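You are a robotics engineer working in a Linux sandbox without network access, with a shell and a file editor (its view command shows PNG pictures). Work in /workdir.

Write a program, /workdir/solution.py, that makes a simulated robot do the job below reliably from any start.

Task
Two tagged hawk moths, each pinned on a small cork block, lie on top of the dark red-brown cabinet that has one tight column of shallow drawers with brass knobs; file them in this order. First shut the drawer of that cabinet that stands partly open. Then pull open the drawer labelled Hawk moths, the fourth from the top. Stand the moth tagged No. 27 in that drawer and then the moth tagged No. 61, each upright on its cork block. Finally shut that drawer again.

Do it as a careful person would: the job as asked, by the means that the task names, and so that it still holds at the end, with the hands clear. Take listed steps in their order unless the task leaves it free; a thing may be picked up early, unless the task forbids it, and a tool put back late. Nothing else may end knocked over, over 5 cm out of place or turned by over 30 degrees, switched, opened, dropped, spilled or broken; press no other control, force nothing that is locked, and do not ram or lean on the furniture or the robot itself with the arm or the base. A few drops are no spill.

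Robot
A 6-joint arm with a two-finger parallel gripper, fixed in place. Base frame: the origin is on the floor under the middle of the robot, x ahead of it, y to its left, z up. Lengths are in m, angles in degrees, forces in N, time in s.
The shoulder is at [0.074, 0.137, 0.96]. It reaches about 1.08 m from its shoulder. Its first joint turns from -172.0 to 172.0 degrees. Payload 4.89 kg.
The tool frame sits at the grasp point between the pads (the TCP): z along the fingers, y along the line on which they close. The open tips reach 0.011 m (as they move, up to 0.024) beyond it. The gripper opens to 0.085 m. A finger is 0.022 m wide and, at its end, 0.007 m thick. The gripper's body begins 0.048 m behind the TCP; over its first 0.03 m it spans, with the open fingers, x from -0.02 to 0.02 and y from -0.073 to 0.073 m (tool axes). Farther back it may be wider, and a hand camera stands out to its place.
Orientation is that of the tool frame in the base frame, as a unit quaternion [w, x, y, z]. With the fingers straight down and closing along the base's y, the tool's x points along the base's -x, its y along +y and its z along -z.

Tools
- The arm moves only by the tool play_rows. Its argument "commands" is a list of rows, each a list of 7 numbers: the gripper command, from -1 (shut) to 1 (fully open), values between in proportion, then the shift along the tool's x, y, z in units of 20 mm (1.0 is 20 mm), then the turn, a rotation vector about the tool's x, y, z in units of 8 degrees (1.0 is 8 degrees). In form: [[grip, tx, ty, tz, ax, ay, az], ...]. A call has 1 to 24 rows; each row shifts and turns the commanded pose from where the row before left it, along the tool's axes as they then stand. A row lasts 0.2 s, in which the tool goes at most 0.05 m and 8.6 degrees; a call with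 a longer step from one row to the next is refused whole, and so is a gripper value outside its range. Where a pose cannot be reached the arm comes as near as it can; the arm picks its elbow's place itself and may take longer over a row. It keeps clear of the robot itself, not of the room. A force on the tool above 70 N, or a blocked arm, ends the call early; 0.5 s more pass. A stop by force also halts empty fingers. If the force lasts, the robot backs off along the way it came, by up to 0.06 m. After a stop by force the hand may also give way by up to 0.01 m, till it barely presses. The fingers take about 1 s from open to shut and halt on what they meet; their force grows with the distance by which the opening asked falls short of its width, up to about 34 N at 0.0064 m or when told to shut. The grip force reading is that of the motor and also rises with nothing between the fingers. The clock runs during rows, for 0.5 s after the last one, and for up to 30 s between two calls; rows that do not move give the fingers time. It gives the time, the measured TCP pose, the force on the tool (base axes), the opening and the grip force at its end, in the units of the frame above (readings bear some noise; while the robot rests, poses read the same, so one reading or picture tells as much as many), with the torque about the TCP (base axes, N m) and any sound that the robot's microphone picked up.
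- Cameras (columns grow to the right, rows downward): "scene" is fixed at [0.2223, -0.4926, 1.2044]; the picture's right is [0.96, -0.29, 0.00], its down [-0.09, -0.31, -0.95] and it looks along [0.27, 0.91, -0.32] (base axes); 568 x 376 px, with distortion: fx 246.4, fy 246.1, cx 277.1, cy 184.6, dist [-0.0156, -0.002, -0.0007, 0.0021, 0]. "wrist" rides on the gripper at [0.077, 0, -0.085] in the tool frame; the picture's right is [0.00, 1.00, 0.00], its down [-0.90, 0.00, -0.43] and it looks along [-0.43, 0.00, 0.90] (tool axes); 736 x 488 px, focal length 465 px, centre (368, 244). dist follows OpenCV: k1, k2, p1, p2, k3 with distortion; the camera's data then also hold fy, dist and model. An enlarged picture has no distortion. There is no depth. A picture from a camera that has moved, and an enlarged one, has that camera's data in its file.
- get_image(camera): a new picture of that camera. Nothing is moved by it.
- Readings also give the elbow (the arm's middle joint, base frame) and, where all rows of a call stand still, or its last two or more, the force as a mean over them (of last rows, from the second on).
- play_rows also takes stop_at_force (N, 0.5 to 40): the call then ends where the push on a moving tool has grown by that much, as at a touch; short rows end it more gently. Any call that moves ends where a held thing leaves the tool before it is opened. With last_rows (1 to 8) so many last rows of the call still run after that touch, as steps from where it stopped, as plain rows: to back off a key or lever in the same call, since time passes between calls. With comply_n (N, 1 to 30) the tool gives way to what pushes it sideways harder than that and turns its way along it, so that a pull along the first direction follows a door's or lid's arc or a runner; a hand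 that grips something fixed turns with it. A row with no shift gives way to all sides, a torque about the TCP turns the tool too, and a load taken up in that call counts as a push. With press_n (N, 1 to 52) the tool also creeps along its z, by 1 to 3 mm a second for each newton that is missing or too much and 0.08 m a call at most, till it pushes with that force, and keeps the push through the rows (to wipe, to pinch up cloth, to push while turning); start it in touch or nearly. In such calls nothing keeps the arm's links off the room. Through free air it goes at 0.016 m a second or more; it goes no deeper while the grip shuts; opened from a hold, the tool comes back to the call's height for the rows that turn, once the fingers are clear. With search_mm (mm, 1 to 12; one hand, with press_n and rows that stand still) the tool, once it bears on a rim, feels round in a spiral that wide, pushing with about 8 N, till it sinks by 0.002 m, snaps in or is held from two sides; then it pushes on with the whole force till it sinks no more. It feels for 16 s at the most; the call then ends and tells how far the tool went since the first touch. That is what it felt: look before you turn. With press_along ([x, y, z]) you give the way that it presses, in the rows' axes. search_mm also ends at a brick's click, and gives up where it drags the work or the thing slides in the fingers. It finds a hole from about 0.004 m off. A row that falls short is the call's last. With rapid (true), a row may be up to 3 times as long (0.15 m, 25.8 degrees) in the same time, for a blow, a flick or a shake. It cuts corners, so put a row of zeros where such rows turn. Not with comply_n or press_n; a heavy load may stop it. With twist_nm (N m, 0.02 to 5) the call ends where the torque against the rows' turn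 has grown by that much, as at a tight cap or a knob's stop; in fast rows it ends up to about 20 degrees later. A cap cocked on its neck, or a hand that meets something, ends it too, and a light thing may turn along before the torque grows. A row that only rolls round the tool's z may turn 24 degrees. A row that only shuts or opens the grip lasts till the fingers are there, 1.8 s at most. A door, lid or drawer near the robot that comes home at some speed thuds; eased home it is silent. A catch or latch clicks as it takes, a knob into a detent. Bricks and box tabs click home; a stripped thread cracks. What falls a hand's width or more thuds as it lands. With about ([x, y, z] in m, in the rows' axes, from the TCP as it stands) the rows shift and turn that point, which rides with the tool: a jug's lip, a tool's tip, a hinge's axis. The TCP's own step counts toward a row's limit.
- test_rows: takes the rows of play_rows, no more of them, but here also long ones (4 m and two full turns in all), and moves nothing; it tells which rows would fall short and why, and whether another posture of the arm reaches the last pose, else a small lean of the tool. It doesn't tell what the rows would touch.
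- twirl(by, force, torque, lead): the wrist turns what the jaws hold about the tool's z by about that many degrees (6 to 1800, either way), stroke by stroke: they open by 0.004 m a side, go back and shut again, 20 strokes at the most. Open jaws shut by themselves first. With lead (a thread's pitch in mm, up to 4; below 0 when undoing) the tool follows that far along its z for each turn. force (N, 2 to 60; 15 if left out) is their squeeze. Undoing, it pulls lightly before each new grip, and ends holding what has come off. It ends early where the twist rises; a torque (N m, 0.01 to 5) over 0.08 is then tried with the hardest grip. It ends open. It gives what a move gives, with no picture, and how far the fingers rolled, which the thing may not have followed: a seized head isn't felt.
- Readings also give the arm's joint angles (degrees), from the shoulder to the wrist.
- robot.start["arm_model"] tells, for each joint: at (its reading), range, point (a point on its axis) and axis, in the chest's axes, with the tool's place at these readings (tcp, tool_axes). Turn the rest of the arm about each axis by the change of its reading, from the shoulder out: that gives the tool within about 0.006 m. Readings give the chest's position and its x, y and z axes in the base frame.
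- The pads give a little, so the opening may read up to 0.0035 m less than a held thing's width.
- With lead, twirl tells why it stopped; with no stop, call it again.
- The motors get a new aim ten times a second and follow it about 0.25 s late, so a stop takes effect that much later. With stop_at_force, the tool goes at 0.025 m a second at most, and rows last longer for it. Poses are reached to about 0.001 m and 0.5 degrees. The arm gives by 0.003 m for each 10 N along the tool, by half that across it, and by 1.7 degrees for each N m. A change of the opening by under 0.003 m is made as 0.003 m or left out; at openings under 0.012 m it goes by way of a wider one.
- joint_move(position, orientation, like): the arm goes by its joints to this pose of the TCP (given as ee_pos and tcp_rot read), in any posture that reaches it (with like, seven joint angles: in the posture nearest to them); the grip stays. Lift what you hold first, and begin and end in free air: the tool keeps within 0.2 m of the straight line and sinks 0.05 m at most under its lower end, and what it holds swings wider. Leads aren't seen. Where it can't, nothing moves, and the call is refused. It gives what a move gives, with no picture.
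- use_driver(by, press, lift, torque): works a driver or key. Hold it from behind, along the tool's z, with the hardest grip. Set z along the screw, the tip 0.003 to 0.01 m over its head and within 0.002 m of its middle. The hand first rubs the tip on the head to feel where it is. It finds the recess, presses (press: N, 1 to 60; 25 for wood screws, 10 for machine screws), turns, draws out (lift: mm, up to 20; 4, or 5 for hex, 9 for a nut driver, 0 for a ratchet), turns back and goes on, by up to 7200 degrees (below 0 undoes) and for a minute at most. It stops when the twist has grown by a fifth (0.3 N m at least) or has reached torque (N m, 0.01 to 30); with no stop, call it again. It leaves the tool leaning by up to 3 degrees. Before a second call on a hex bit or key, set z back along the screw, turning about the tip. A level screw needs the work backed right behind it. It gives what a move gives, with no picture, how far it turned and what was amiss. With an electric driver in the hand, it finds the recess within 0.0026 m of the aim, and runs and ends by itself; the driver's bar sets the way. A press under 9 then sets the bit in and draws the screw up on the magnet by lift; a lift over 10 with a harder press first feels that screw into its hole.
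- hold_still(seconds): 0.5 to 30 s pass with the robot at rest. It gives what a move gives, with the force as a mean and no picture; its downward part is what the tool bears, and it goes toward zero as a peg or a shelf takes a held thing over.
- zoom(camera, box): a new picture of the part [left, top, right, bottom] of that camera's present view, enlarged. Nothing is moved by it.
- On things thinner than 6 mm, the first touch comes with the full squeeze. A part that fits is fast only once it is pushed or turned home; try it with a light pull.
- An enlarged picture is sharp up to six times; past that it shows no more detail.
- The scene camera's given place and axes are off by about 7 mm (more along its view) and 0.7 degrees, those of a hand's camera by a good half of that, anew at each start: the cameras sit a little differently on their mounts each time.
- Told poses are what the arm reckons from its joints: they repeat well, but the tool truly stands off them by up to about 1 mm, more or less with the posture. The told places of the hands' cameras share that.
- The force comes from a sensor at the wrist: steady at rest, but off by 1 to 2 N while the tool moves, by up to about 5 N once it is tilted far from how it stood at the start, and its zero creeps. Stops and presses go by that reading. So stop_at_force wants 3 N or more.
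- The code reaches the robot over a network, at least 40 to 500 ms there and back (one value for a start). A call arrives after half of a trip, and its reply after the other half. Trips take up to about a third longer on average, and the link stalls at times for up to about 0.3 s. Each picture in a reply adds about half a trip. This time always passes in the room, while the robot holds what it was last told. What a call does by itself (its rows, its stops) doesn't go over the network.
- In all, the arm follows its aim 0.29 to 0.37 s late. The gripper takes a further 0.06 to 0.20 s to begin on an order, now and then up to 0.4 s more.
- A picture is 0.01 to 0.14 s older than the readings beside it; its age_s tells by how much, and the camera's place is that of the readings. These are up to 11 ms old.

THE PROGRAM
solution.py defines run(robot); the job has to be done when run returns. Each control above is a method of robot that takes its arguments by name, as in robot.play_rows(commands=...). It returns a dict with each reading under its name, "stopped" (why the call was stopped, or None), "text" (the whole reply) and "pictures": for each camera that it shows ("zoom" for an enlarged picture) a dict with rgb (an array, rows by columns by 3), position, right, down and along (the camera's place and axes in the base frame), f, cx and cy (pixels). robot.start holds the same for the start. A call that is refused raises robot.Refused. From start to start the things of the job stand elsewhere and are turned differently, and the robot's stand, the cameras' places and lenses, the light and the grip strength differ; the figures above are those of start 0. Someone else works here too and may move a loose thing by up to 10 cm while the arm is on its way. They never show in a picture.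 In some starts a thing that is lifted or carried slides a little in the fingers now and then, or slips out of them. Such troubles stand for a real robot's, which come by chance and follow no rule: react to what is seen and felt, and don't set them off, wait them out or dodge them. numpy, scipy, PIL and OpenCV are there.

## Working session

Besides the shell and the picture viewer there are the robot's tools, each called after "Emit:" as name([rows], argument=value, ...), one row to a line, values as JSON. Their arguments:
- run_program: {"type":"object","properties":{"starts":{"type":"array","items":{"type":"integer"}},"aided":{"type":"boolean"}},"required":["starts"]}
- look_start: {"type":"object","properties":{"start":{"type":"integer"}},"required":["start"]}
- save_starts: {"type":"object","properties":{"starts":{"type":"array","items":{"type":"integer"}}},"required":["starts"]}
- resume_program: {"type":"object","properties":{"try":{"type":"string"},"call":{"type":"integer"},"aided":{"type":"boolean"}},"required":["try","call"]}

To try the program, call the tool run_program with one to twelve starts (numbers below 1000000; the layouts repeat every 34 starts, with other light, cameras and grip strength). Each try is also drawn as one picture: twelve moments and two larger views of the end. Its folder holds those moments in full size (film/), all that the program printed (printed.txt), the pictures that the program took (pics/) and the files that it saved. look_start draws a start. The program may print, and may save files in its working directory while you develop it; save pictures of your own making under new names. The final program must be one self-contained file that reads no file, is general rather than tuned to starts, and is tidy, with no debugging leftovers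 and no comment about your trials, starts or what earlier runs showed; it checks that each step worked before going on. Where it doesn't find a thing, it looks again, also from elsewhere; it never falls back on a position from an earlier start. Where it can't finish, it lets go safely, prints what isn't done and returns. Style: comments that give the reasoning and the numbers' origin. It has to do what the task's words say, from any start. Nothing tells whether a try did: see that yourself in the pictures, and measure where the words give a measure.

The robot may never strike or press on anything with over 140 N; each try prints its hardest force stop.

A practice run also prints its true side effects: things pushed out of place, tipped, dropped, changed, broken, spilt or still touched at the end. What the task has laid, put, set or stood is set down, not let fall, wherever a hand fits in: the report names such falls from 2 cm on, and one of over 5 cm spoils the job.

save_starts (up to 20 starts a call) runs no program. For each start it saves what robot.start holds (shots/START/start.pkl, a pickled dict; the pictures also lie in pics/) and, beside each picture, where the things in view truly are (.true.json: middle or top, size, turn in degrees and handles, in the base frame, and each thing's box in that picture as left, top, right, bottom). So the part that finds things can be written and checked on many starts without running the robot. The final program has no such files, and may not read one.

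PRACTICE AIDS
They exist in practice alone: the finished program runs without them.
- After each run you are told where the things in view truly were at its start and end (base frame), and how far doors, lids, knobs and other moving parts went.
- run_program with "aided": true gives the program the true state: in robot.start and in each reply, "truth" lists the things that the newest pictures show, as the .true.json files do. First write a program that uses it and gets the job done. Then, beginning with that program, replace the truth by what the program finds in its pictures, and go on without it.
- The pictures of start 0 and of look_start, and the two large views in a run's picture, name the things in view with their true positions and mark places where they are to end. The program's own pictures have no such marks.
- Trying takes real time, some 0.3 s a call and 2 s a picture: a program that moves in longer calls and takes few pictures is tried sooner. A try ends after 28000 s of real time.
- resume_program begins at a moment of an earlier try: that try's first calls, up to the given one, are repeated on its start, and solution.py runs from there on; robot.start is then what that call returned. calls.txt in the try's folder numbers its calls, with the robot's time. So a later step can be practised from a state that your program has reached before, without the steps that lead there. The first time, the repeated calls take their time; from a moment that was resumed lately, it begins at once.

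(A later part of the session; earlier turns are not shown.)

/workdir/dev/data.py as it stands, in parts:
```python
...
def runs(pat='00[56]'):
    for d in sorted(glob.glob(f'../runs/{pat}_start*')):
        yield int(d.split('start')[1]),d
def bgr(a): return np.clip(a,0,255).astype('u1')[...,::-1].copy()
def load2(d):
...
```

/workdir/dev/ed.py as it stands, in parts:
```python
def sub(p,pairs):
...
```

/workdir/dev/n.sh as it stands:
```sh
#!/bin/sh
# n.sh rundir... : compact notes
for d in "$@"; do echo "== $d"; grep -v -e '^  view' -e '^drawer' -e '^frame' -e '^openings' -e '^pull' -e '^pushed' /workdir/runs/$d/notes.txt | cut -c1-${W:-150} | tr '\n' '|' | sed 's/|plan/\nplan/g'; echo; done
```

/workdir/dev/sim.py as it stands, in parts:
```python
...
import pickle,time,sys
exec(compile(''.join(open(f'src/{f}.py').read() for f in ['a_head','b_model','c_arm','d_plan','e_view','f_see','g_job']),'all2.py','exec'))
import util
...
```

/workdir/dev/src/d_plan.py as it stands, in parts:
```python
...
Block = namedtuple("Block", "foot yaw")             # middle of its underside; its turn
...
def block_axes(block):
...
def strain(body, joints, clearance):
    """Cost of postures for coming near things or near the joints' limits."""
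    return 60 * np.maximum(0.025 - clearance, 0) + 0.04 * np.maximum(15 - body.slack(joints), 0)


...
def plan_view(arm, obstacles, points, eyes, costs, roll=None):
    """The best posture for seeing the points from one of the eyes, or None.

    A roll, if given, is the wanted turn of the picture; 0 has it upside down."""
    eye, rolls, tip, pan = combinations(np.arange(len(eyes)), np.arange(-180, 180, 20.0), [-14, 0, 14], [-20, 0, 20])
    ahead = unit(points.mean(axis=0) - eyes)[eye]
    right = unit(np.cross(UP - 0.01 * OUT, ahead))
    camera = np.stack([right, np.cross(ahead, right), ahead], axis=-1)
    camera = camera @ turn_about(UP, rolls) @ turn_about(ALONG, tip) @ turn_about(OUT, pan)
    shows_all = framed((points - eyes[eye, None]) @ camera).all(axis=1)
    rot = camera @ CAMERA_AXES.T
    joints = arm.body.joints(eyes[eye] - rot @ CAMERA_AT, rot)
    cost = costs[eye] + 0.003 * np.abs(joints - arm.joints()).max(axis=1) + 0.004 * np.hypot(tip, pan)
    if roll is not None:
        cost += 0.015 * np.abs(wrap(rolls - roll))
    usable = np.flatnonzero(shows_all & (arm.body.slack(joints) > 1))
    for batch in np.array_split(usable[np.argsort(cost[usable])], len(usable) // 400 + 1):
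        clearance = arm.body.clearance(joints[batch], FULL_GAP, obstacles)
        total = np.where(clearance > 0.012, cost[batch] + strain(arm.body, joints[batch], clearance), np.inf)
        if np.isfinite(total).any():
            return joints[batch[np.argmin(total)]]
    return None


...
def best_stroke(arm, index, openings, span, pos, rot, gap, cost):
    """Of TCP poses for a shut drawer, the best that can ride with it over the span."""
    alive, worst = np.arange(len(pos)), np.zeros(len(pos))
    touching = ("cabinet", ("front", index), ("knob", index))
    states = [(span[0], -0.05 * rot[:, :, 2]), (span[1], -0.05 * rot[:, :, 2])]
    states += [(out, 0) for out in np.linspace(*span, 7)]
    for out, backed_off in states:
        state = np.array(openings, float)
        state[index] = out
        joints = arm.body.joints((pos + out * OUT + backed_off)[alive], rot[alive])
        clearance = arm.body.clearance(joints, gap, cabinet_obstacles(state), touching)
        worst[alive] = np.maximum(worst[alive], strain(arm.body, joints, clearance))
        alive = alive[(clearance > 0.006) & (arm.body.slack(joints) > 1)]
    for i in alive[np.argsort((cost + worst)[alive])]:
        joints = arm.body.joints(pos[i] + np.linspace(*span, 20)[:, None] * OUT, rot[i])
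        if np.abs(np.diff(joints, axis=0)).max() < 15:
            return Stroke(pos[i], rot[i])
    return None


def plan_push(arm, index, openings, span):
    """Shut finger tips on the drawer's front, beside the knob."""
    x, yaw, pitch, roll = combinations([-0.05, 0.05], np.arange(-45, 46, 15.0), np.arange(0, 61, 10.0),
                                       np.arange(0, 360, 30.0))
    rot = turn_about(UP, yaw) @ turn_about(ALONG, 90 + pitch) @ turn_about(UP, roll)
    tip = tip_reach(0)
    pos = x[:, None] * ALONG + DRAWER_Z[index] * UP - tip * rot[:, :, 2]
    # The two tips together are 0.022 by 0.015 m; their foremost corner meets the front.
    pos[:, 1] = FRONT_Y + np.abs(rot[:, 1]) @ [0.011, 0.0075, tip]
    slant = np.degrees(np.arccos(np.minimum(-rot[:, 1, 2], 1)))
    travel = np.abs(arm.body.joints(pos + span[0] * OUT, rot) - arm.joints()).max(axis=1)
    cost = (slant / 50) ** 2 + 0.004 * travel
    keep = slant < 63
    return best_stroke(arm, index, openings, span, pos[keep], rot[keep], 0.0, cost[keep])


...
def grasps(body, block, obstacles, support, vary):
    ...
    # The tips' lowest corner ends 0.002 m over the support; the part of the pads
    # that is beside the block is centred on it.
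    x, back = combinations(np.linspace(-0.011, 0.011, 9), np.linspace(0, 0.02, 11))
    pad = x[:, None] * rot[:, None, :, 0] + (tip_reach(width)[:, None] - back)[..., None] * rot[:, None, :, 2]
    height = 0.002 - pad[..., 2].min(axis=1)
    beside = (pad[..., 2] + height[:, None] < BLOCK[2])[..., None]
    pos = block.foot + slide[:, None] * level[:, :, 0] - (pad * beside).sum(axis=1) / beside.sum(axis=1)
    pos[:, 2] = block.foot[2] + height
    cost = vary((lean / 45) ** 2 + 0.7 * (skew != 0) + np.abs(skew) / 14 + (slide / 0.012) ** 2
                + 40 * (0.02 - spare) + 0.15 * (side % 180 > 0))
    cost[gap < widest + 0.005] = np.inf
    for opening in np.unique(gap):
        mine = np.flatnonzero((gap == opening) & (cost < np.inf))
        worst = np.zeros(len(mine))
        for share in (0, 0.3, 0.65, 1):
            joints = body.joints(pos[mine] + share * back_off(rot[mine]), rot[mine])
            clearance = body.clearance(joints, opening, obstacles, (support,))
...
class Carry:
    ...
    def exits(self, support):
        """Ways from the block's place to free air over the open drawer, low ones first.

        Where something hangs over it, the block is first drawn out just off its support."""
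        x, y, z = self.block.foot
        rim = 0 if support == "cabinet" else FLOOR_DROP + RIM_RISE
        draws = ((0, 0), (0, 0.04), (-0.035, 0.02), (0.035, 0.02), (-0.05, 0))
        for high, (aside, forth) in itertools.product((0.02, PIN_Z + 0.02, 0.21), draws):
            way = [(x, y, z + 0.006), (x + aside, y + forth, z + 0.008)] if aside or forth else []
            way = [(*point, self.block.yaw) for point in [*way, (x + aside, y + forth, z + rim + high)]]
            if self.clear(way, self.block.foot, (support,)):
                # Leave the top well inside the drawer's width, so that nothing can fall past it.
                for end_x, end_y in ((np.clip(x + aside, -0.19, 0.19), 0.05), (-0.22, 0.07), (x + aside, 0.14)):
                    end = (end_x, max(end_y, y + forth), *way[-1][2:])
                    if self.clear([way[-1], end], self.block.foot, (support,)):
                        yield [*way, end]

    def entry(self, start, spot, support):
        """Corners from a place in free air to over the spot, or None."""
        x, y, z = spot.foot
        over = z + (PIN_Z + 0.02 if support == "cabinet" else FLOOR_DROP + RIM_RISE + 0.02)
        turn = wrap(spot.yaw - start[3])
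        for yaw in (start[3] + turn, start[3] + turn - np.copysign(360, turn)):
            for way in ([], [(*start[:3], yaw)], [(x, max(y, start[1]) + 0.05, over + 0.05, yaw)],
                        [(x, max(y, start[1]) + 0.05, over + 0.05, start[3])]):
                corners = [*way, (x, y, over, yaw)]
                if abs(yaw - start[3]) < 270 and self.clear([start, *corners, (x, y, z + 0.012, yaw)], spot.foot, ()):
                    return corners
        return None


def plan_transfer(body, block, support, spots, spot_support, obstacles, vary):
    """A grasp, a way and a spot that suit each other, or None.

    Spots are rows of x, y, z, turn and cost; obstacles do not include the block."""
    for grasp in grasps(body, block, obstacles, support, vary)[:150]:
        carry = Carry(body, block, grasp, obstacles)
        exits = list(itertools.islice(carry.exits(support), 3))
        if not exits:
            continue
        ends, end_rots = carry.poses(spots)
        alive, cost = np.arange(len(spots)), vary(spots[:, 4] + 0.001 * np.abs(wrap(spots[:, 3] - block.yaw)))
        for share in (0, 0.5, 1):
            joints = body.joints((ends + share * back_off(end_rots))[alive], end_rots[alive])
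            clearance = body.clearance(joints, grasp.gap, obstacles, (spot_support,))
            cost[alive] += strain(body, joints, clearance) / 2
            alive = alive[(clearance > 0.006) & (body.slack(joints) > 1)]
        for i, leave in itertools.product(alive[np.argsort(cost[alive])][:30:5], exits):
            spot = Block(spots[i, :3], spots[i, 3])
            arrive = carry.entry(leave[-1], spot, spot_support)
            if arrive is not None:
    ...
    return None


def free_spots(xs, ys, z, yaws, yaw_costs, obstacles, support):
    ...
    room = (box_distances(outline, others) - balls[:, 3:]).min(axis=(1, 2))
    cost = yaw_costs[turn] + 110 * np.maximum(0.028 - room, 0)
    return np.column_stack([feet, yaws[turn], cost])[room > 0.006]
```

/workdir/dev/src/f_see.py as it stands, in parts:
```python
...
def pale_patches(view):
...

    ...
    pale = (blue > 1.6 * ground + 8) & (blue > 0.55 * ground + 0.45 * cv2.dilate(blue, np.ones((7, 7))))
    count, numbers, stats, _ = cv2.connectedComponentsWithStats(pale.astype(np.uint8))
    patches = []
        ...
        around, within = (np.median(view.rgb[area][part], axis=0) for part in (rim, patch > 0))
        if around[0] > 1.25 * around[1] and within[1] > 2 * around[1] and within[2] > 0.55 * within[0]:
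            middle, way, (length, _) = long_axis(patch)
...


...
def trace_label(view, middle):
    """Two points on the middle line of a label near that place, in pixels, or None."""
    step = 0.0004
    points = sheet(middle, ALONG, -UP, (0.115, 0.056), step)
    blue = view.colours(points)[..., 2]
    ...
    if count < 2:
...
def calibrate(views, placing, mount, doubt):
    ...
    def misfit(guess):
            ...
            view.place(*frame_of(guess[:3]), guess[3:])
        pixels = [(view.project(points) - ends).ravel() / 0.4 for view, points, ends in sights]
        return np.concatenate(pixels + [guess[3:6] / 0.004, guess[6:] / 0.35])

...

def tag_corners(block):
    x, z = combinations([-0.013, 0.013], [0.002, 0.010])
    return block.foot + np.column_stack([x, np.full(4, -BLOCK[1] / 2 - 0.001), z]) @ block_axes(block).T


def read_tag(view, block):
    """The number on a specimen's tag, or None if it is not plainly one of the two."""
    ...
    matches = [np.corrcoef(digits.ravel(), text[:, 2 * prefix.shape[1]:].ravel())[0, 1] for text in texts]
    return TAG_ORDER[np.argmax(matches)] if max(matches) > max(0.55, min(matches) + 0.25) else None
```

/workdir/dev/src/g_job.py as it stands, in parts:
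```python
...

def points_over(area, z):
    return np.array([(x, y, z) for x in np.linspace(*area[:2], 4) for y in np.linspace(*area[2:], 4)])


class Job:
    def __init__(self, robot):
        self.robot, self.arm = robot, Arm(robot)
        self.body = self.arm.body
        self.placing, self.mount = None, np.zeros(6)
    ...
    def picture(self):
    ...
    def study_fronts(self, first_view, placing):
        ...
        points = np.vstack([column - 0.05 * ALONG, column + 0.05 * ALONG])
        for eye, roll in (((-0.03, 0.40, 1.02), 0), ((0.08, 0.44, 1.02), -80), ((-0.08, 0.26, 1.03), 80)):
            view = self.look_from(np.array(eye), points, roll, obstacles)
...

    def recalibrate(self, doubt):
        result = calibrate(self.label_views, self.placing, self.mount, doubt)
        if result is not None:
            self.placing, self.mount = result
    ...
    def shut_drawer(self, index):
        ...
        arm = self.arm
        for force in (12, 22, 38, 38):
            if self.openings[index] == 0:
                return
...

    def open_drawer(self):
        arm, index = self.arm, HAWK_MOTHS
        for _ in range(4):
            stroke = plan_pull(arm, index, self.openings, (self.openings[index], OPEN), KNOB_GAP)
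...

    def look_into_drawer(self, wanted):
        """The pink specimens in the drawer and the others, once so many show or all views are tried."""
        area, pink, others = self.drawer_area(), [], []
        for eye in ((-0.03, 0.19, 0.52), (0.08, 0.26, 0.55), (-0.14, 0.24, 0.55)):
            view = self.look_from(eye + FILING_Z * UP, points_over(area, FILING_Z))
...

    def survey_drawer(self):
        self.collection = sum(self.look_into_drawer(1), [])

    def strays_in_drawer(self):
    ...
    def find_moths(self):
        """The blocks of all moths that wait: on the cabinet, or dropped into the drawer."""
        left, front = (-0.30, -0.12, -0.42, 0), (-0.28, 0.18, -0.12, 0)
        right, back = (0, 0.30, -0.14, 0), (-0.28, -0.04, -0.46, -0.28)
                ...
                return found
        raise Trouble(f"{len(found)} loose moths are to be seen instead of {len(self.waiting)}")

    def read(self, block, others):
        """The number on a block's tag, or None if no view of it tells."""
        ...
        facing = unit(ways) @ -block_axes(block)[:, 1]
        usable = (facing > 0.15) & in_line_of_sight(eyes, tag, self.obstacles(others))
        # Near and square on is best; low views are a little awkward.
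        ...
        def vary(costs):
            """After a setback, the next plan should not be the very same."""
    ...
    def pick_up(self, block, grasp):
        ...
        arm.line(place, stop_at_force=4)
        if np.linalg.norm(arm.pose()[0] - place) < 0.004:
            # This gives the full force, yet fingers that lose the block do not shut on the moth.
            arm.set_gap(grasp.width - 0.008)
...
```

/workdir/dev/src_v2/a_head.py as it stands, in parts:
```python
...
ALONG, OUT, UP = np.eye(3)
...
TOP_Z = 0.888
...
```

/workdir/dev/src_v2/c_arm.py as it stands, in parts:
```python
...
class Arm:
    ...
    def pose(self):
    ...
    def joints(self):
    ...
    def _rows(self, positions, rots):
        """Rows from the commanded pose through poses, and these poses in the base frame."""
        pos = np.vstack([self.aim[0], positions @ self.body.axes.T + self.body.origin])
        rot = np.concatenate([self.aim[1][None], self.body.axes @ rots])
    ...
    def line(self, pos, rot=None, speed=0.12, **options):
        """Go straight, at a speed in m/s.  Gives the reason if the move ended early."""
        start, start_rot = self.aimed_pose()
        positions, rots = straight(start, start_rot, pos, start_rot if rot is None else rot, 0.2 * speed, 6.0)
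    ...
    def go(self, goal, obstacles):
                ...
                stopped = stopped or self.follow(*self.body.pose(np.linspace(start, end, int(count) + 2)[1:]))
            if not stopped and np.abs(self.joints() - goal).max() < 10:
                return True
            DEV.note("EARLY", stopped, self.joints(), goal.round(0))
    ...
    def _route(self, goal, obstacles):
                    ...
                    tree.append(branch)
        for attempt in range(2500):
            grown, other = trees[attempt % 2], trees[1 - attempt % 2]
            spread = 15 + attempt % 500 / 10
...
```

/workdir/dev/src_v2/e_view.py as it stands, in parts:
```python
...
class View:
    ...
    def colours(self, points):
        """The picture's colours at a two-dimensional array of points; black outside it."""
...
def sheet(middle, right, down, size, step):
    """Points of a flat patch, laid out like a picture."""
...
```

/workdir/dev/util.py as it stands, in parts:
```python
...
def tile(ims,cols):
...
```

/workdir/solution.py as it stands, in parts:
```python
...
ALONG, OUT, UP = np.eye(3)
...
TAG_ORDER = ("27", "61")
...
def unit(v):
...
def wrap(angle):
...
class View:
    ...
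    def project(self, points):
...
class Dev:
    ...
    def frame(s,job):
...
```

```bash
cd /workdir; grep -H -e DROP runs/013*/notes.txt; dev/n.sh 013_start1 013_start5 013_start25 | cut -c1-400; cd dev; export OMP_NUM_THREADS=1; cat > t29.py <<'E'
from data import *
ims=[]
for d in sys.argv[1:]:
    vs=[v for v in load2('../runs/'+d) if v.what=='look_into_drawer'][-1:]
    for v in vs:
        im=bgr(v.colours(sheet(np.array([0,0.09,0.626]),-ALONG,OUT,(0.54,0.26),0.0006)))
        cv2.putText(im,d,(3,14),0,0.5,(0,255,255)); ims.append(im)
cv2.imwrite('t.png',util.tile(ims,2))
E
python3 t29.py 013_start2 013_start3 013_start7 013_start8 013_start25 013_start20
```

```text
runs/013_start1/notes.txt:DROP 27 11 20 [-0.065  0.045  0.836]
runs/013_start1/notes.txt:DROP 61 18 38 [-0.146  0.059  0.879]
runs/013_start2/notes.txt:DROP 27 14 26 [-0.06   0.075  0.826]
runs/013_start20/notes.txt:DROP 27 25 32 [-0.127  0.053  0.785]
runs/013_start20/notes.txt:DROP 61 21 46 [-0.18   0.032  0.908]
runs/013_start25/notes.txt:DROP 27 3 23 [-0.014 -0.013  0.908]
runs/013_start25/notes.txt:DROP 61 29 46 [-0.186  0.151  0.816]
runs/013_start3/notes.txt:DROP 27 12 24 [-0.031  0.073  0.833]
runs/013_start3/notes.txt:DROP 61 36 51 [-0.044  0.079  0.812]
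runs/013_start5/notes.txt:DROP 27 10 27 [-0.014  0.058  0.883]
runs/013_start5/notes.txt:DROP 61 15 26 [-0.187  0.045  0.836]
runs/013_start7/notes.txt:DROP 27 19 36 [-0.182  0.049  0.927]
runs/013_start7/notes.txt:DROP 61 18 37 [-0.131  0.096  0.861]
runs/013_start8/notes.txt:DROP 27 20 41 [-0.155  0.077  0.88 ]
runs/013_start8/notes.txt:DROP 61 21 53 [-0.212 -0.017  0.908]
== 013_start1
moths 2 (-222 -195 -59) (-68 -51 -57)|tag 61 True|tag 27 True
plan lean 25 sk 0 0.048 end [-0.06  0.04]|before [-0.5  0.5] 0.0|grasp 0.048 26.5 [-0. -1.  0.]|DROP 27 11 20 [-0.065  0.045  0.836]|carried dropped 0.04 [-0.067  0.049  0.862]|moths 2 (-222 -195 -59) (-66 47 -66)
plan lean 5 sk 0 0.048 end [-0.06   0.051]|before [0. 0.] 0.0|grasp 0.048 28.0 [0. 0. 1.]|carried None 0.048 |down -0.2 0.048|moths 1 (-222 -195 -59)
plan lean 20 sk 0 0.048 end [0.06  0.039]|before [0. 0.] 0.0|grasp 0.048 27.5 [-1. -0.  0.]|DROP 61 18 38 [-0.146  0.059  0.879]|carried dropped 0.04 [-0.148  0.063  0.903]|moths 1 (-150 59 -70)
plan lean 0 sk 0 0.056 end [0.08 0.26]|before [-1.5 -0.5] -1.0|grasp 0.0563 28.3 [0. 0. 0.]|carried None 0.0563 |down -0.8 0.0563|
== 013_start5
moths 2 (-194 -107 -19) (-34 -61 -119)|tag 61 True|tag 27 True
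plan lean 40 sk 7 0.048 end [0.099 0.041]|before [1.  1.5] -1.0|grasp 0.0504 33.6 [ 1. -1.  0.]|DROP 27 10 27 [-0.014  0.058  0.883]|carried dropped 0.04 [-0.011  0.064  0.908]|moths 2 (-194 -107 -19) (-0 48 -64)
plan lean 25 sk 0 0.048 end [-0.06   0.032]|before [-1. -1.] 0.0|grasp 0.048 30.3 [-1. -0.  0.]|carried None 0.048 |down -0.4 0.048|moths 1 (-194 -107 -19)
plan lean 15 sk 0 0.048 end [-0.18   0.038]|before [-1.  -0.5] -1.0|grasp 0.0484 33.5 [-0.  0. -0.]|DROP 61 15 26 [-0.187  0.045  0.836]|carried dropped 0.04 [-0.189  0.047  0.863]|moths 1 (-188 46 -26)
plan lean 10 sk 0 0.056 end [-0.181  0.042]|before [0.5 0. ] 0.0|grasp 0.056 29.3 [ 1. -0.  0.]|carried None 0.056 |down 0.2 0.056|
== 013_start25
moths 2 (-232 -214 131) (-14 -45 -76)|tag 61 True|tag 27 True
plan lean 25 sk 0 0.048 end [-0.06   0.048]|before [-0.5  1. ] 0.0|grasp 0.0479 28.8 [ 0. -3.  0.]|DROP 27 3 23 [-0.014 -0.013  0.908]|carried dropped 0.0399 [-0.018 -0.     0.934]|moths 2 (-234 -214 131) (-98 12 45)|moths 2 (-234 -213 132) (-98 12 45)|moths 2 (-234 -213 132) (-98 12 45)|moths 2 (-234 -213 132) (-98 12 45)|moths 2 (-234 -213 132) (-98 12 45)|moths 2 (-234 -213 132) (-98 12 45)|mot
plan lean 0 sk 0 0.048 end [-0.14  0.26]|before [ 1.5 -2. ] 0.0|grasp 0.0479 29.2 [-0. -0. -0.]|DROP 61 29 46 [-0.186  0.151  0.816]|carried dropped 0.0399 [-0.186  0.151  0.839]|moths 1 (-182 153 -171)
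plan lean 5 sk 0 0.056 end [0.08  0.267]|before [ 3.  -0.5] 3.0|grasp 0.0571 32.7 [-0. -1.  0.]|carried None 0.0571 |down -0.0 0.0571|
```

View /workdir/dev/t.png

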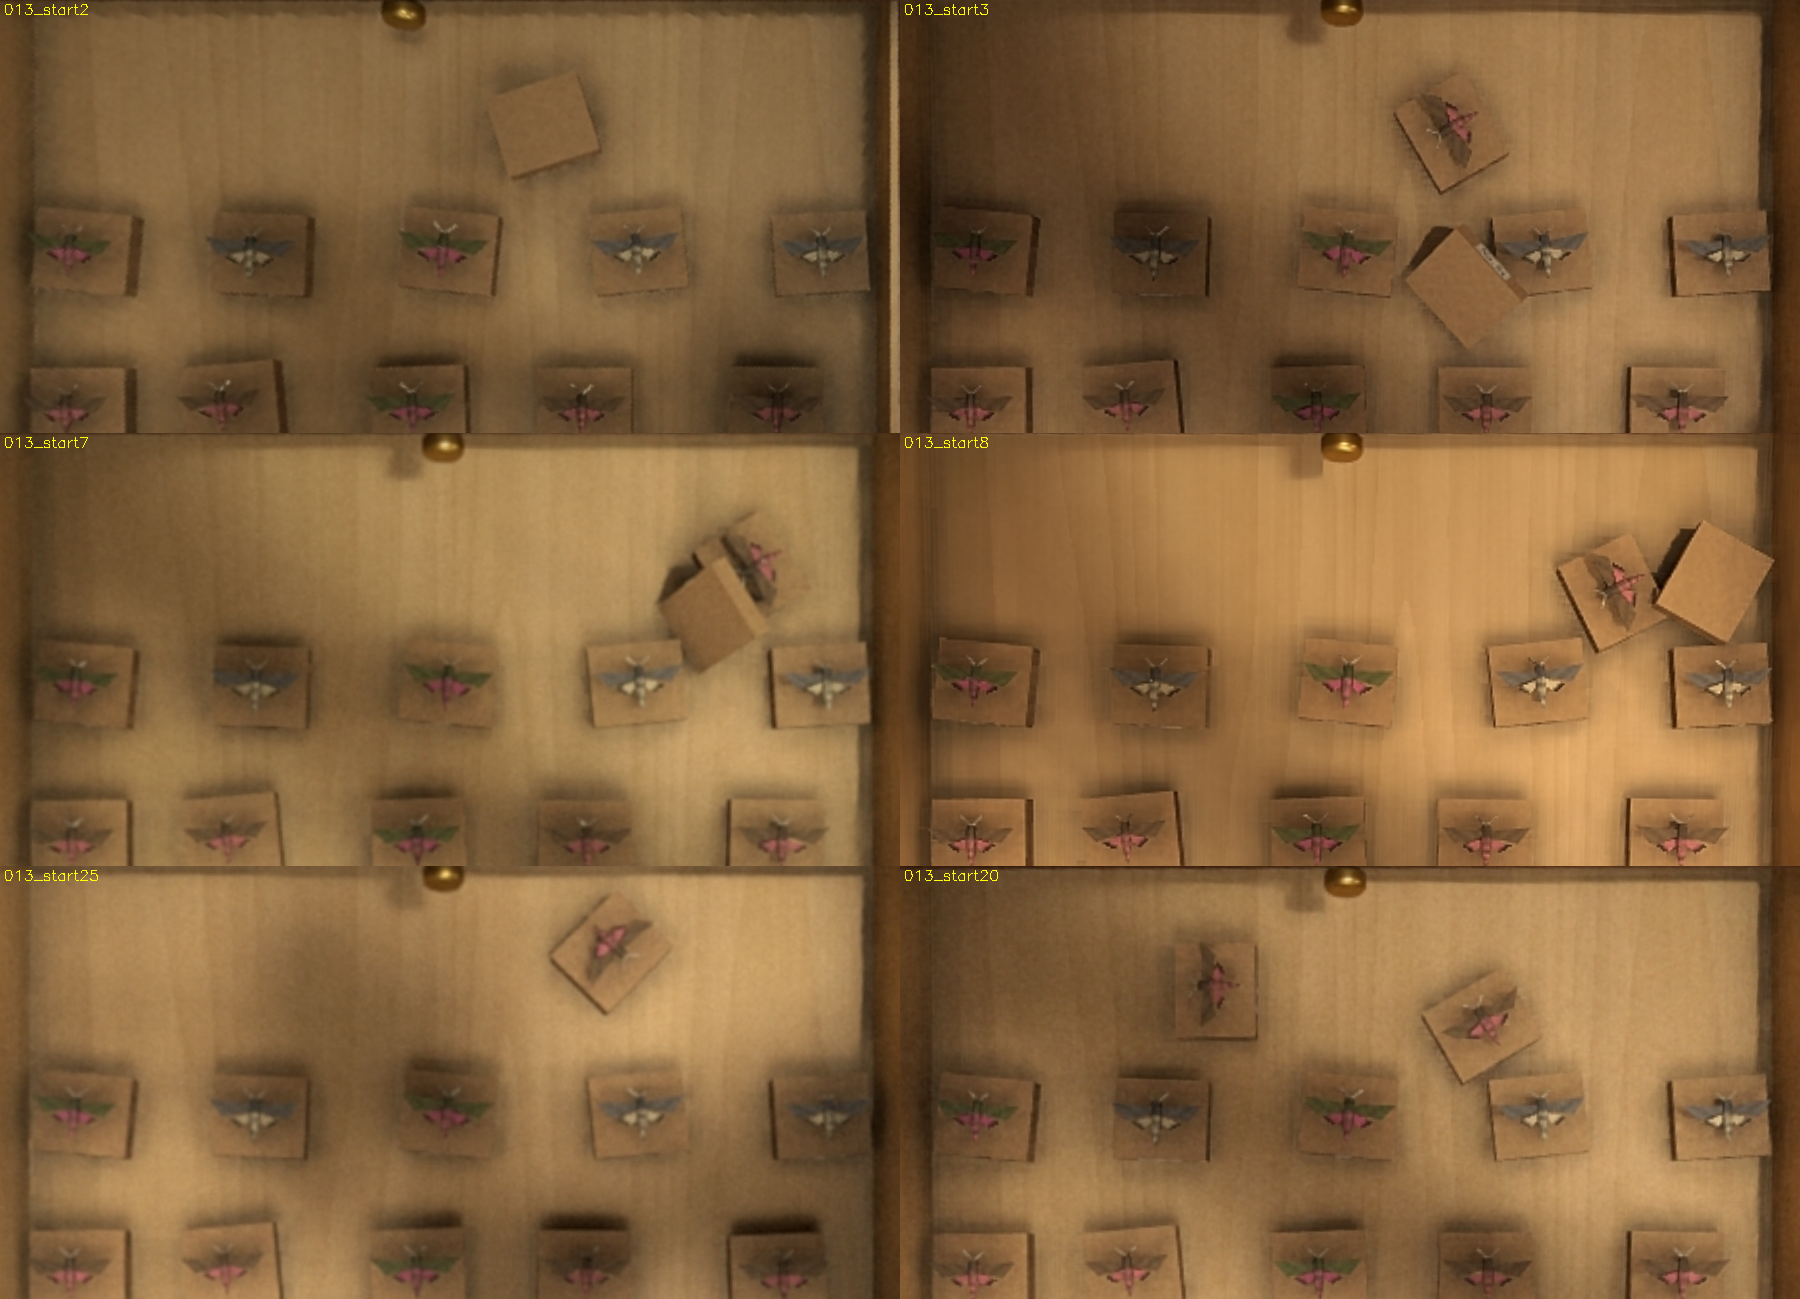

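```bash
cd /workdir/dev; python3 - <<'E'
from ed import *
sub('c_arm.py',[
('''        """Rows from the commanded pose through poses, and these poses in the base frame."""
''','''        """Rows (in units of 0.02 m and 8 degrees) through poses, and the poses in the base frame."""
'''),
('''        """Go straight, at a speed in m/s.  Gives the reason if the move ended early."""
''','''        """Go straight, at a speed in m/s; a row lasts 0.2 s.  Gives the reason if it ended early."""
'''),
('''            if not stopped and np.abs(self.joints() - goal).max() < 10:
''','''            # A joint far from its goal means that the arm has changed its posture.
            if not stopped and np.abs(self.joints() - goal).max() < 10:
'''),
('''        for attempt in range(2500):
''','''        # The trees take turns to step toward a random posture, ever farther off the direct way.
        for attempt in range(2500):
'''),
])
sub('d_plan.py',[
('''    """Cost of postures for coming near things or near the joints' limits."""
''','''    """Cost of postures for coming within 0.025 m of things or 15 degrees of a joint's limit.

    All costs are scaled so that 1 is about as bad as a hand that leans by 45 degrees."""
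'''),
('''    ahead = unit(points.mean(axis=0) - eyes)[eye]
    right = unit(np.cross(UP - 0.01 * OUT, ahead))
''','''    ahead = unit(points.mean(axis=0) - eyes)[eye]
    right = unit(np.cross(UP - 0.01 * OUT, ahead))      # the small tilt allows for looking straight down
'''),
('''    cost = costs[eye] + 0.003 *''','''    # Among equally good eyes, take the shortest move and the most central picture.
    cost = costs[eye] + 0.003 *'''),
('''    states = [(span[0], -0.05 * rot''','''    # The hand comes from, and leaves to, 0.05 m back along the fingers.
    states = [(span[0], -0.05 * rot'''),
('''        if np.abs(np.diff(joints, axis=0)).max() < 15:
''','''        if np.abs(np.diff(joints, axis=0)).max() < 15:      # no joint wraps round on the way
'''),
('''    keep = slant < 63
''','''    keep = slant < 63       # more aslant, the knuckles would come to the front first
'''),
('''    cost = vary((lean / 45) ** 2''','''    # Best is upright, square and central, with room to spare and away from the wing tips.
    cost = vary((lean / 45) ** 2'''),
('''        draws = ((0, 0),''','''        # Lifts: over the bare support, over another moth, over the chamber.
        draws = ((0, 0),'''),
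('''        turn = wrap(spot.yaw - start[3])
''','''        # Turn either way round: on the way, before it, or with a swing out from the cabinet.
        turn = wrap(spot.yaw - start[3])
'''),
('''        for i, leave in itertools.product(alive[''','''        # Spots next in rank are much alike, so every fifth is tried.
        for i, leave in itertools.product(alive['''),
('''    cost = yaw_costs[turn] + 110 * np.maximum(0.028 - room, 0)
''','''    cost = yaw_costs[turn] + 110 * np.maximum(0.028 - room, 0)      # an open finger needs 0.028 m
'''),
])
sub('f_see.py',[
('''        if around[0] > 1.25 * around[1] and''','''        # Red around it and twice as bright within; unlike brass, paper is not short of blue.
        if around[0] > 1.25 * around[1] and'''),
('''    step = 0.0004
''','''    step = 0.0004       # finer than the camera's pixels; the patch is a label and the doubt around it
'''),
('''        pixels = [(view.project(points) - ends).ravel() / 0.4 for view, points, ends in sights]
''','''        # Each error is weighed by its usual size; a label is traced to about 0.4 pixels.
        pixels = [(view.project(points) - ends).ravel() / 0.4 for view, points, ends in sights]
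'''),
('''def tag_corners(block):
''','''def tag_corners(block):
    """The tag is 0.026 by 0.008 m and stands 0.001 m off the cork."""
'''),
('''    return TAG_ORDER[np.argmax(matches)] if''','''    # The right digits correlate about twice as well as the wrong ones.
    return TAG_ORDER[np.argmax(matches)] if'''),
])
sub('g_job.py',[
('''def points_over(area, z):
''','''def points_over(area, z):
    """A grid over an area (x0, x1, y0, y1)."""
'''),
('''class Job:
''','''class Job:
    """The steps of the job, and what has been seen so far."""

'''),
('''        for eye, roll in (((-0.03, 0.40, 1.02), 0),''','''        # From above the drawers' reach, with the hand rolled three ways.
        for eye, roll in (((-0.03, 0.40, 1.02), 0),'''),
('''    def recalibrate(self, doubt):
''','''    def recalibrate(self, doubt):
        """Fit the cabinet's frame to all views of the labels; False if too few labels show."""
'''),
('''        for force in (12, 22, 38, 38):
''','''        for force in (12, 22, 38, 38):      # a stop may be set at up to 40 N
'''),
('''    def open_drawer(self):
''','''    def open_drawer(self):
        """Pull by the knob in short strokes, taking hold again if it slips."""
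'''),
('''        for eye in ((-0.03, 0.19, 0.52),''','''        # From 0.52 m up, the whole drawer fits into the picture.
        for eye in ((-0.03, 0.19, 0.52),'''),
('''    def survey_drawer(self):
''','''    def survey_drawer(self):
        """Note the specimens that are there already, so as to keep clear of them."""
'''),
('''        left, front = (-0.30, -0.12''','''        # The chamber hides much, so the parts of the top around it are looked at one by one.
        left, front = (-0.30, -0.12'''),
('''f"{len(found)} loose moths are to be seen instead of {len(self.waiting)}"''','''f"upright moths found: {len(found)}, looked for: {len(self.waiting)}"'''),
('''        usable = (facing > 0.15) &''','''        # The digits can be read up to 81 degrees off the tag's normal.
        usable = (facing > 0.15) &'''),
('''        if np.linalg.norm(arm.pose()[0] - place) < 0.004:
''','''        if np.linalg.norm(arm.pose()[0] - place) < 0.004:       # else a finger has come down on something
'''),
])
import re
for f in 'a_head b_model c_arm d_plan e_view f_see g_job'.split():
    p=f'src/{f}.py'; s=open(p).read().strip('\n')
    open(p,'w').write(('' if f=='a_head' else '\n\n')+s+'\n')
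E
sh build.sh final; awk 'length>120 {print FILENAME": "FNR": "length}' ../solution.py; grep -n -i -e DEV -e 'start' -e trial -e 'runs' ../solution.py | grep -v -e 'start\b.*[=,(\[]' | head; python3 - <<'E'
import ast
src=open('/workdir/solution.py').read(); t=ast.parse(src)
for fn in ast.walk(t):
    if isinstance(fn,ast.FunctionDef):
        st={n.id for n in ast.walk(fn) if isinstance(n,ast.Name) and isinstance(n.ctx,ast.Store)}|{a.arg for a in fn.args.args}
        ld={n.id for n in ast.walk(fn) if isinstance(n,ast.Name) and isinstance(n.ctx,ast.Load)}
        u=st-ld-{'_','self'}
        if u: print(fn.name,u)
names={n.id for n in ast.walk(t) if isinstance(n,ast.Name) and isinstance(n.ctx,ast.Load)}|{n.attr for n in ast.walk(t) if isinstance(n,ast.Attribute)}
for n in ast.walk(t):
    if isinstance(n,(ast.FunctionDef,ast.ClassDef)) and n.name not in names: print('unused',n.name)
for n in t.body:
    if isinstance(n,ast.Assign):
        for x in ast.walk(n.targets[0]):
            if isinstance(x,ast.Name) and x.id not in names: print('unused',x.id)
print('\n\n\n\n' in src)
E
```

```text
1480 ../solution.py
5:knobs, x runs along the front toward the labels, y points out of the front and
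31:# A specimen, measured in enlarged pictures.  Its own x runs from wing tip to wing
141:    the posture it starts in (elbow up, wrist not flipped), where each tool pose has
151:    def __init__(self, start):
306:        self.robot, self.body = robot, Body(robot.start)
307:        self.reading = robot.start
pale_patches {'count'}
look_into_drawer {'known'}
unused run
unused __init__
unused __init__
unused __init__
unused __init__
unused __init__
False
```

```bash
cd /workdir/dev; export OMP_NUM_THREADS=1; cat > t30.py <<'E'
from data import *
src=open('src/f_see.py').read()
src=src[src.index('def read_tag'):].replace("    return TAG_ORDER[np.argmax(matches)] if","    return matches\n    return TAG_ORDER[np.argmax(matches)] if")
exec(src)
out=[]
for d in sorted(glob.glob('../runs/012_*')):
    line=[l for l in open(d+'/notes.txt') if l.startswith('moths')][0]
    bl=[Block(np.array([int(a)/1000,int(b)/1000,TOP_Z]),float(c)) for a,b,c in re.findall(r'\((-?\d+) (-?\d+) (-?\d+)\)',line)]
    for v in load2(d):
        if v.what=='enlarged':
            b=min(bl,key=lambda b: np.linalg.norm(v.project(b.foot)-v.centre))
            m=read_tag(v,b); f=unit(v.eye-b.foot)@-block_axes(b)[:,1]
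            out.append('%.2f:%s'%(f,None if m is None else np.sort(m).round(2)))
print(*out)
E
python3 t30.py
```

```text
0.55:[0.32 0.89] 0.58:[0.29 0.9 ] 0.54:[0.3  0.89] 0.47:[0.32 0.92] 0.46:[0.35 0.89] 0.64:[0.31 0.92] 0.56:[0.28 0.9 ] 0.57:[0.34 0.91] 0.61:None 0.66:None 0.29:[0.29 0.58] 0.46:[0.3  0.93] 0.51:[0.34 0.93] 0.45:[0.34 0.78] 0.55:[0.32 0.92] 0.44:[0.29 0.93] 0.14:None 0.65:[0.27 0.89] 0.57:[0.29 0.91] 0.50:[0.3  0.92] 0.57:[0.32 0.92] 0.53:[0.33 0.93]
```

```bash
cd /workdir/dev; python3 - <<'E'
from ed import *
sub('f_see.py',[('The right digits correlate about twice as well as the wrong ones.','The right digits correlate by about 0.9 and the wrong ones by about 0.3.'),
('''    count, numbers, stats, _ = cv2.connectedComponentsWithStats(pale''','''    _, numbers, stats, _ = cv2.connectedComponentsWithStats(pale''')])
sub('g_job.py',[('The digits can be read up to 81 degrees off the tag\'s normal.','A tag seen within 9 degrees of edge on is too flat to read.')])
sub('d_plan.py',[('# more aslant, the knuckles would come to the front first','# more aslant, the push would be mostly across the fingers')])
E
sh build.sh final; grep -c DEV ../solution.py; md5sum ../solution.py
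```

```text
1480 ../solution.py
0
59b8e71ba3358d8df16142ee15e3d749  ../solution.py
```

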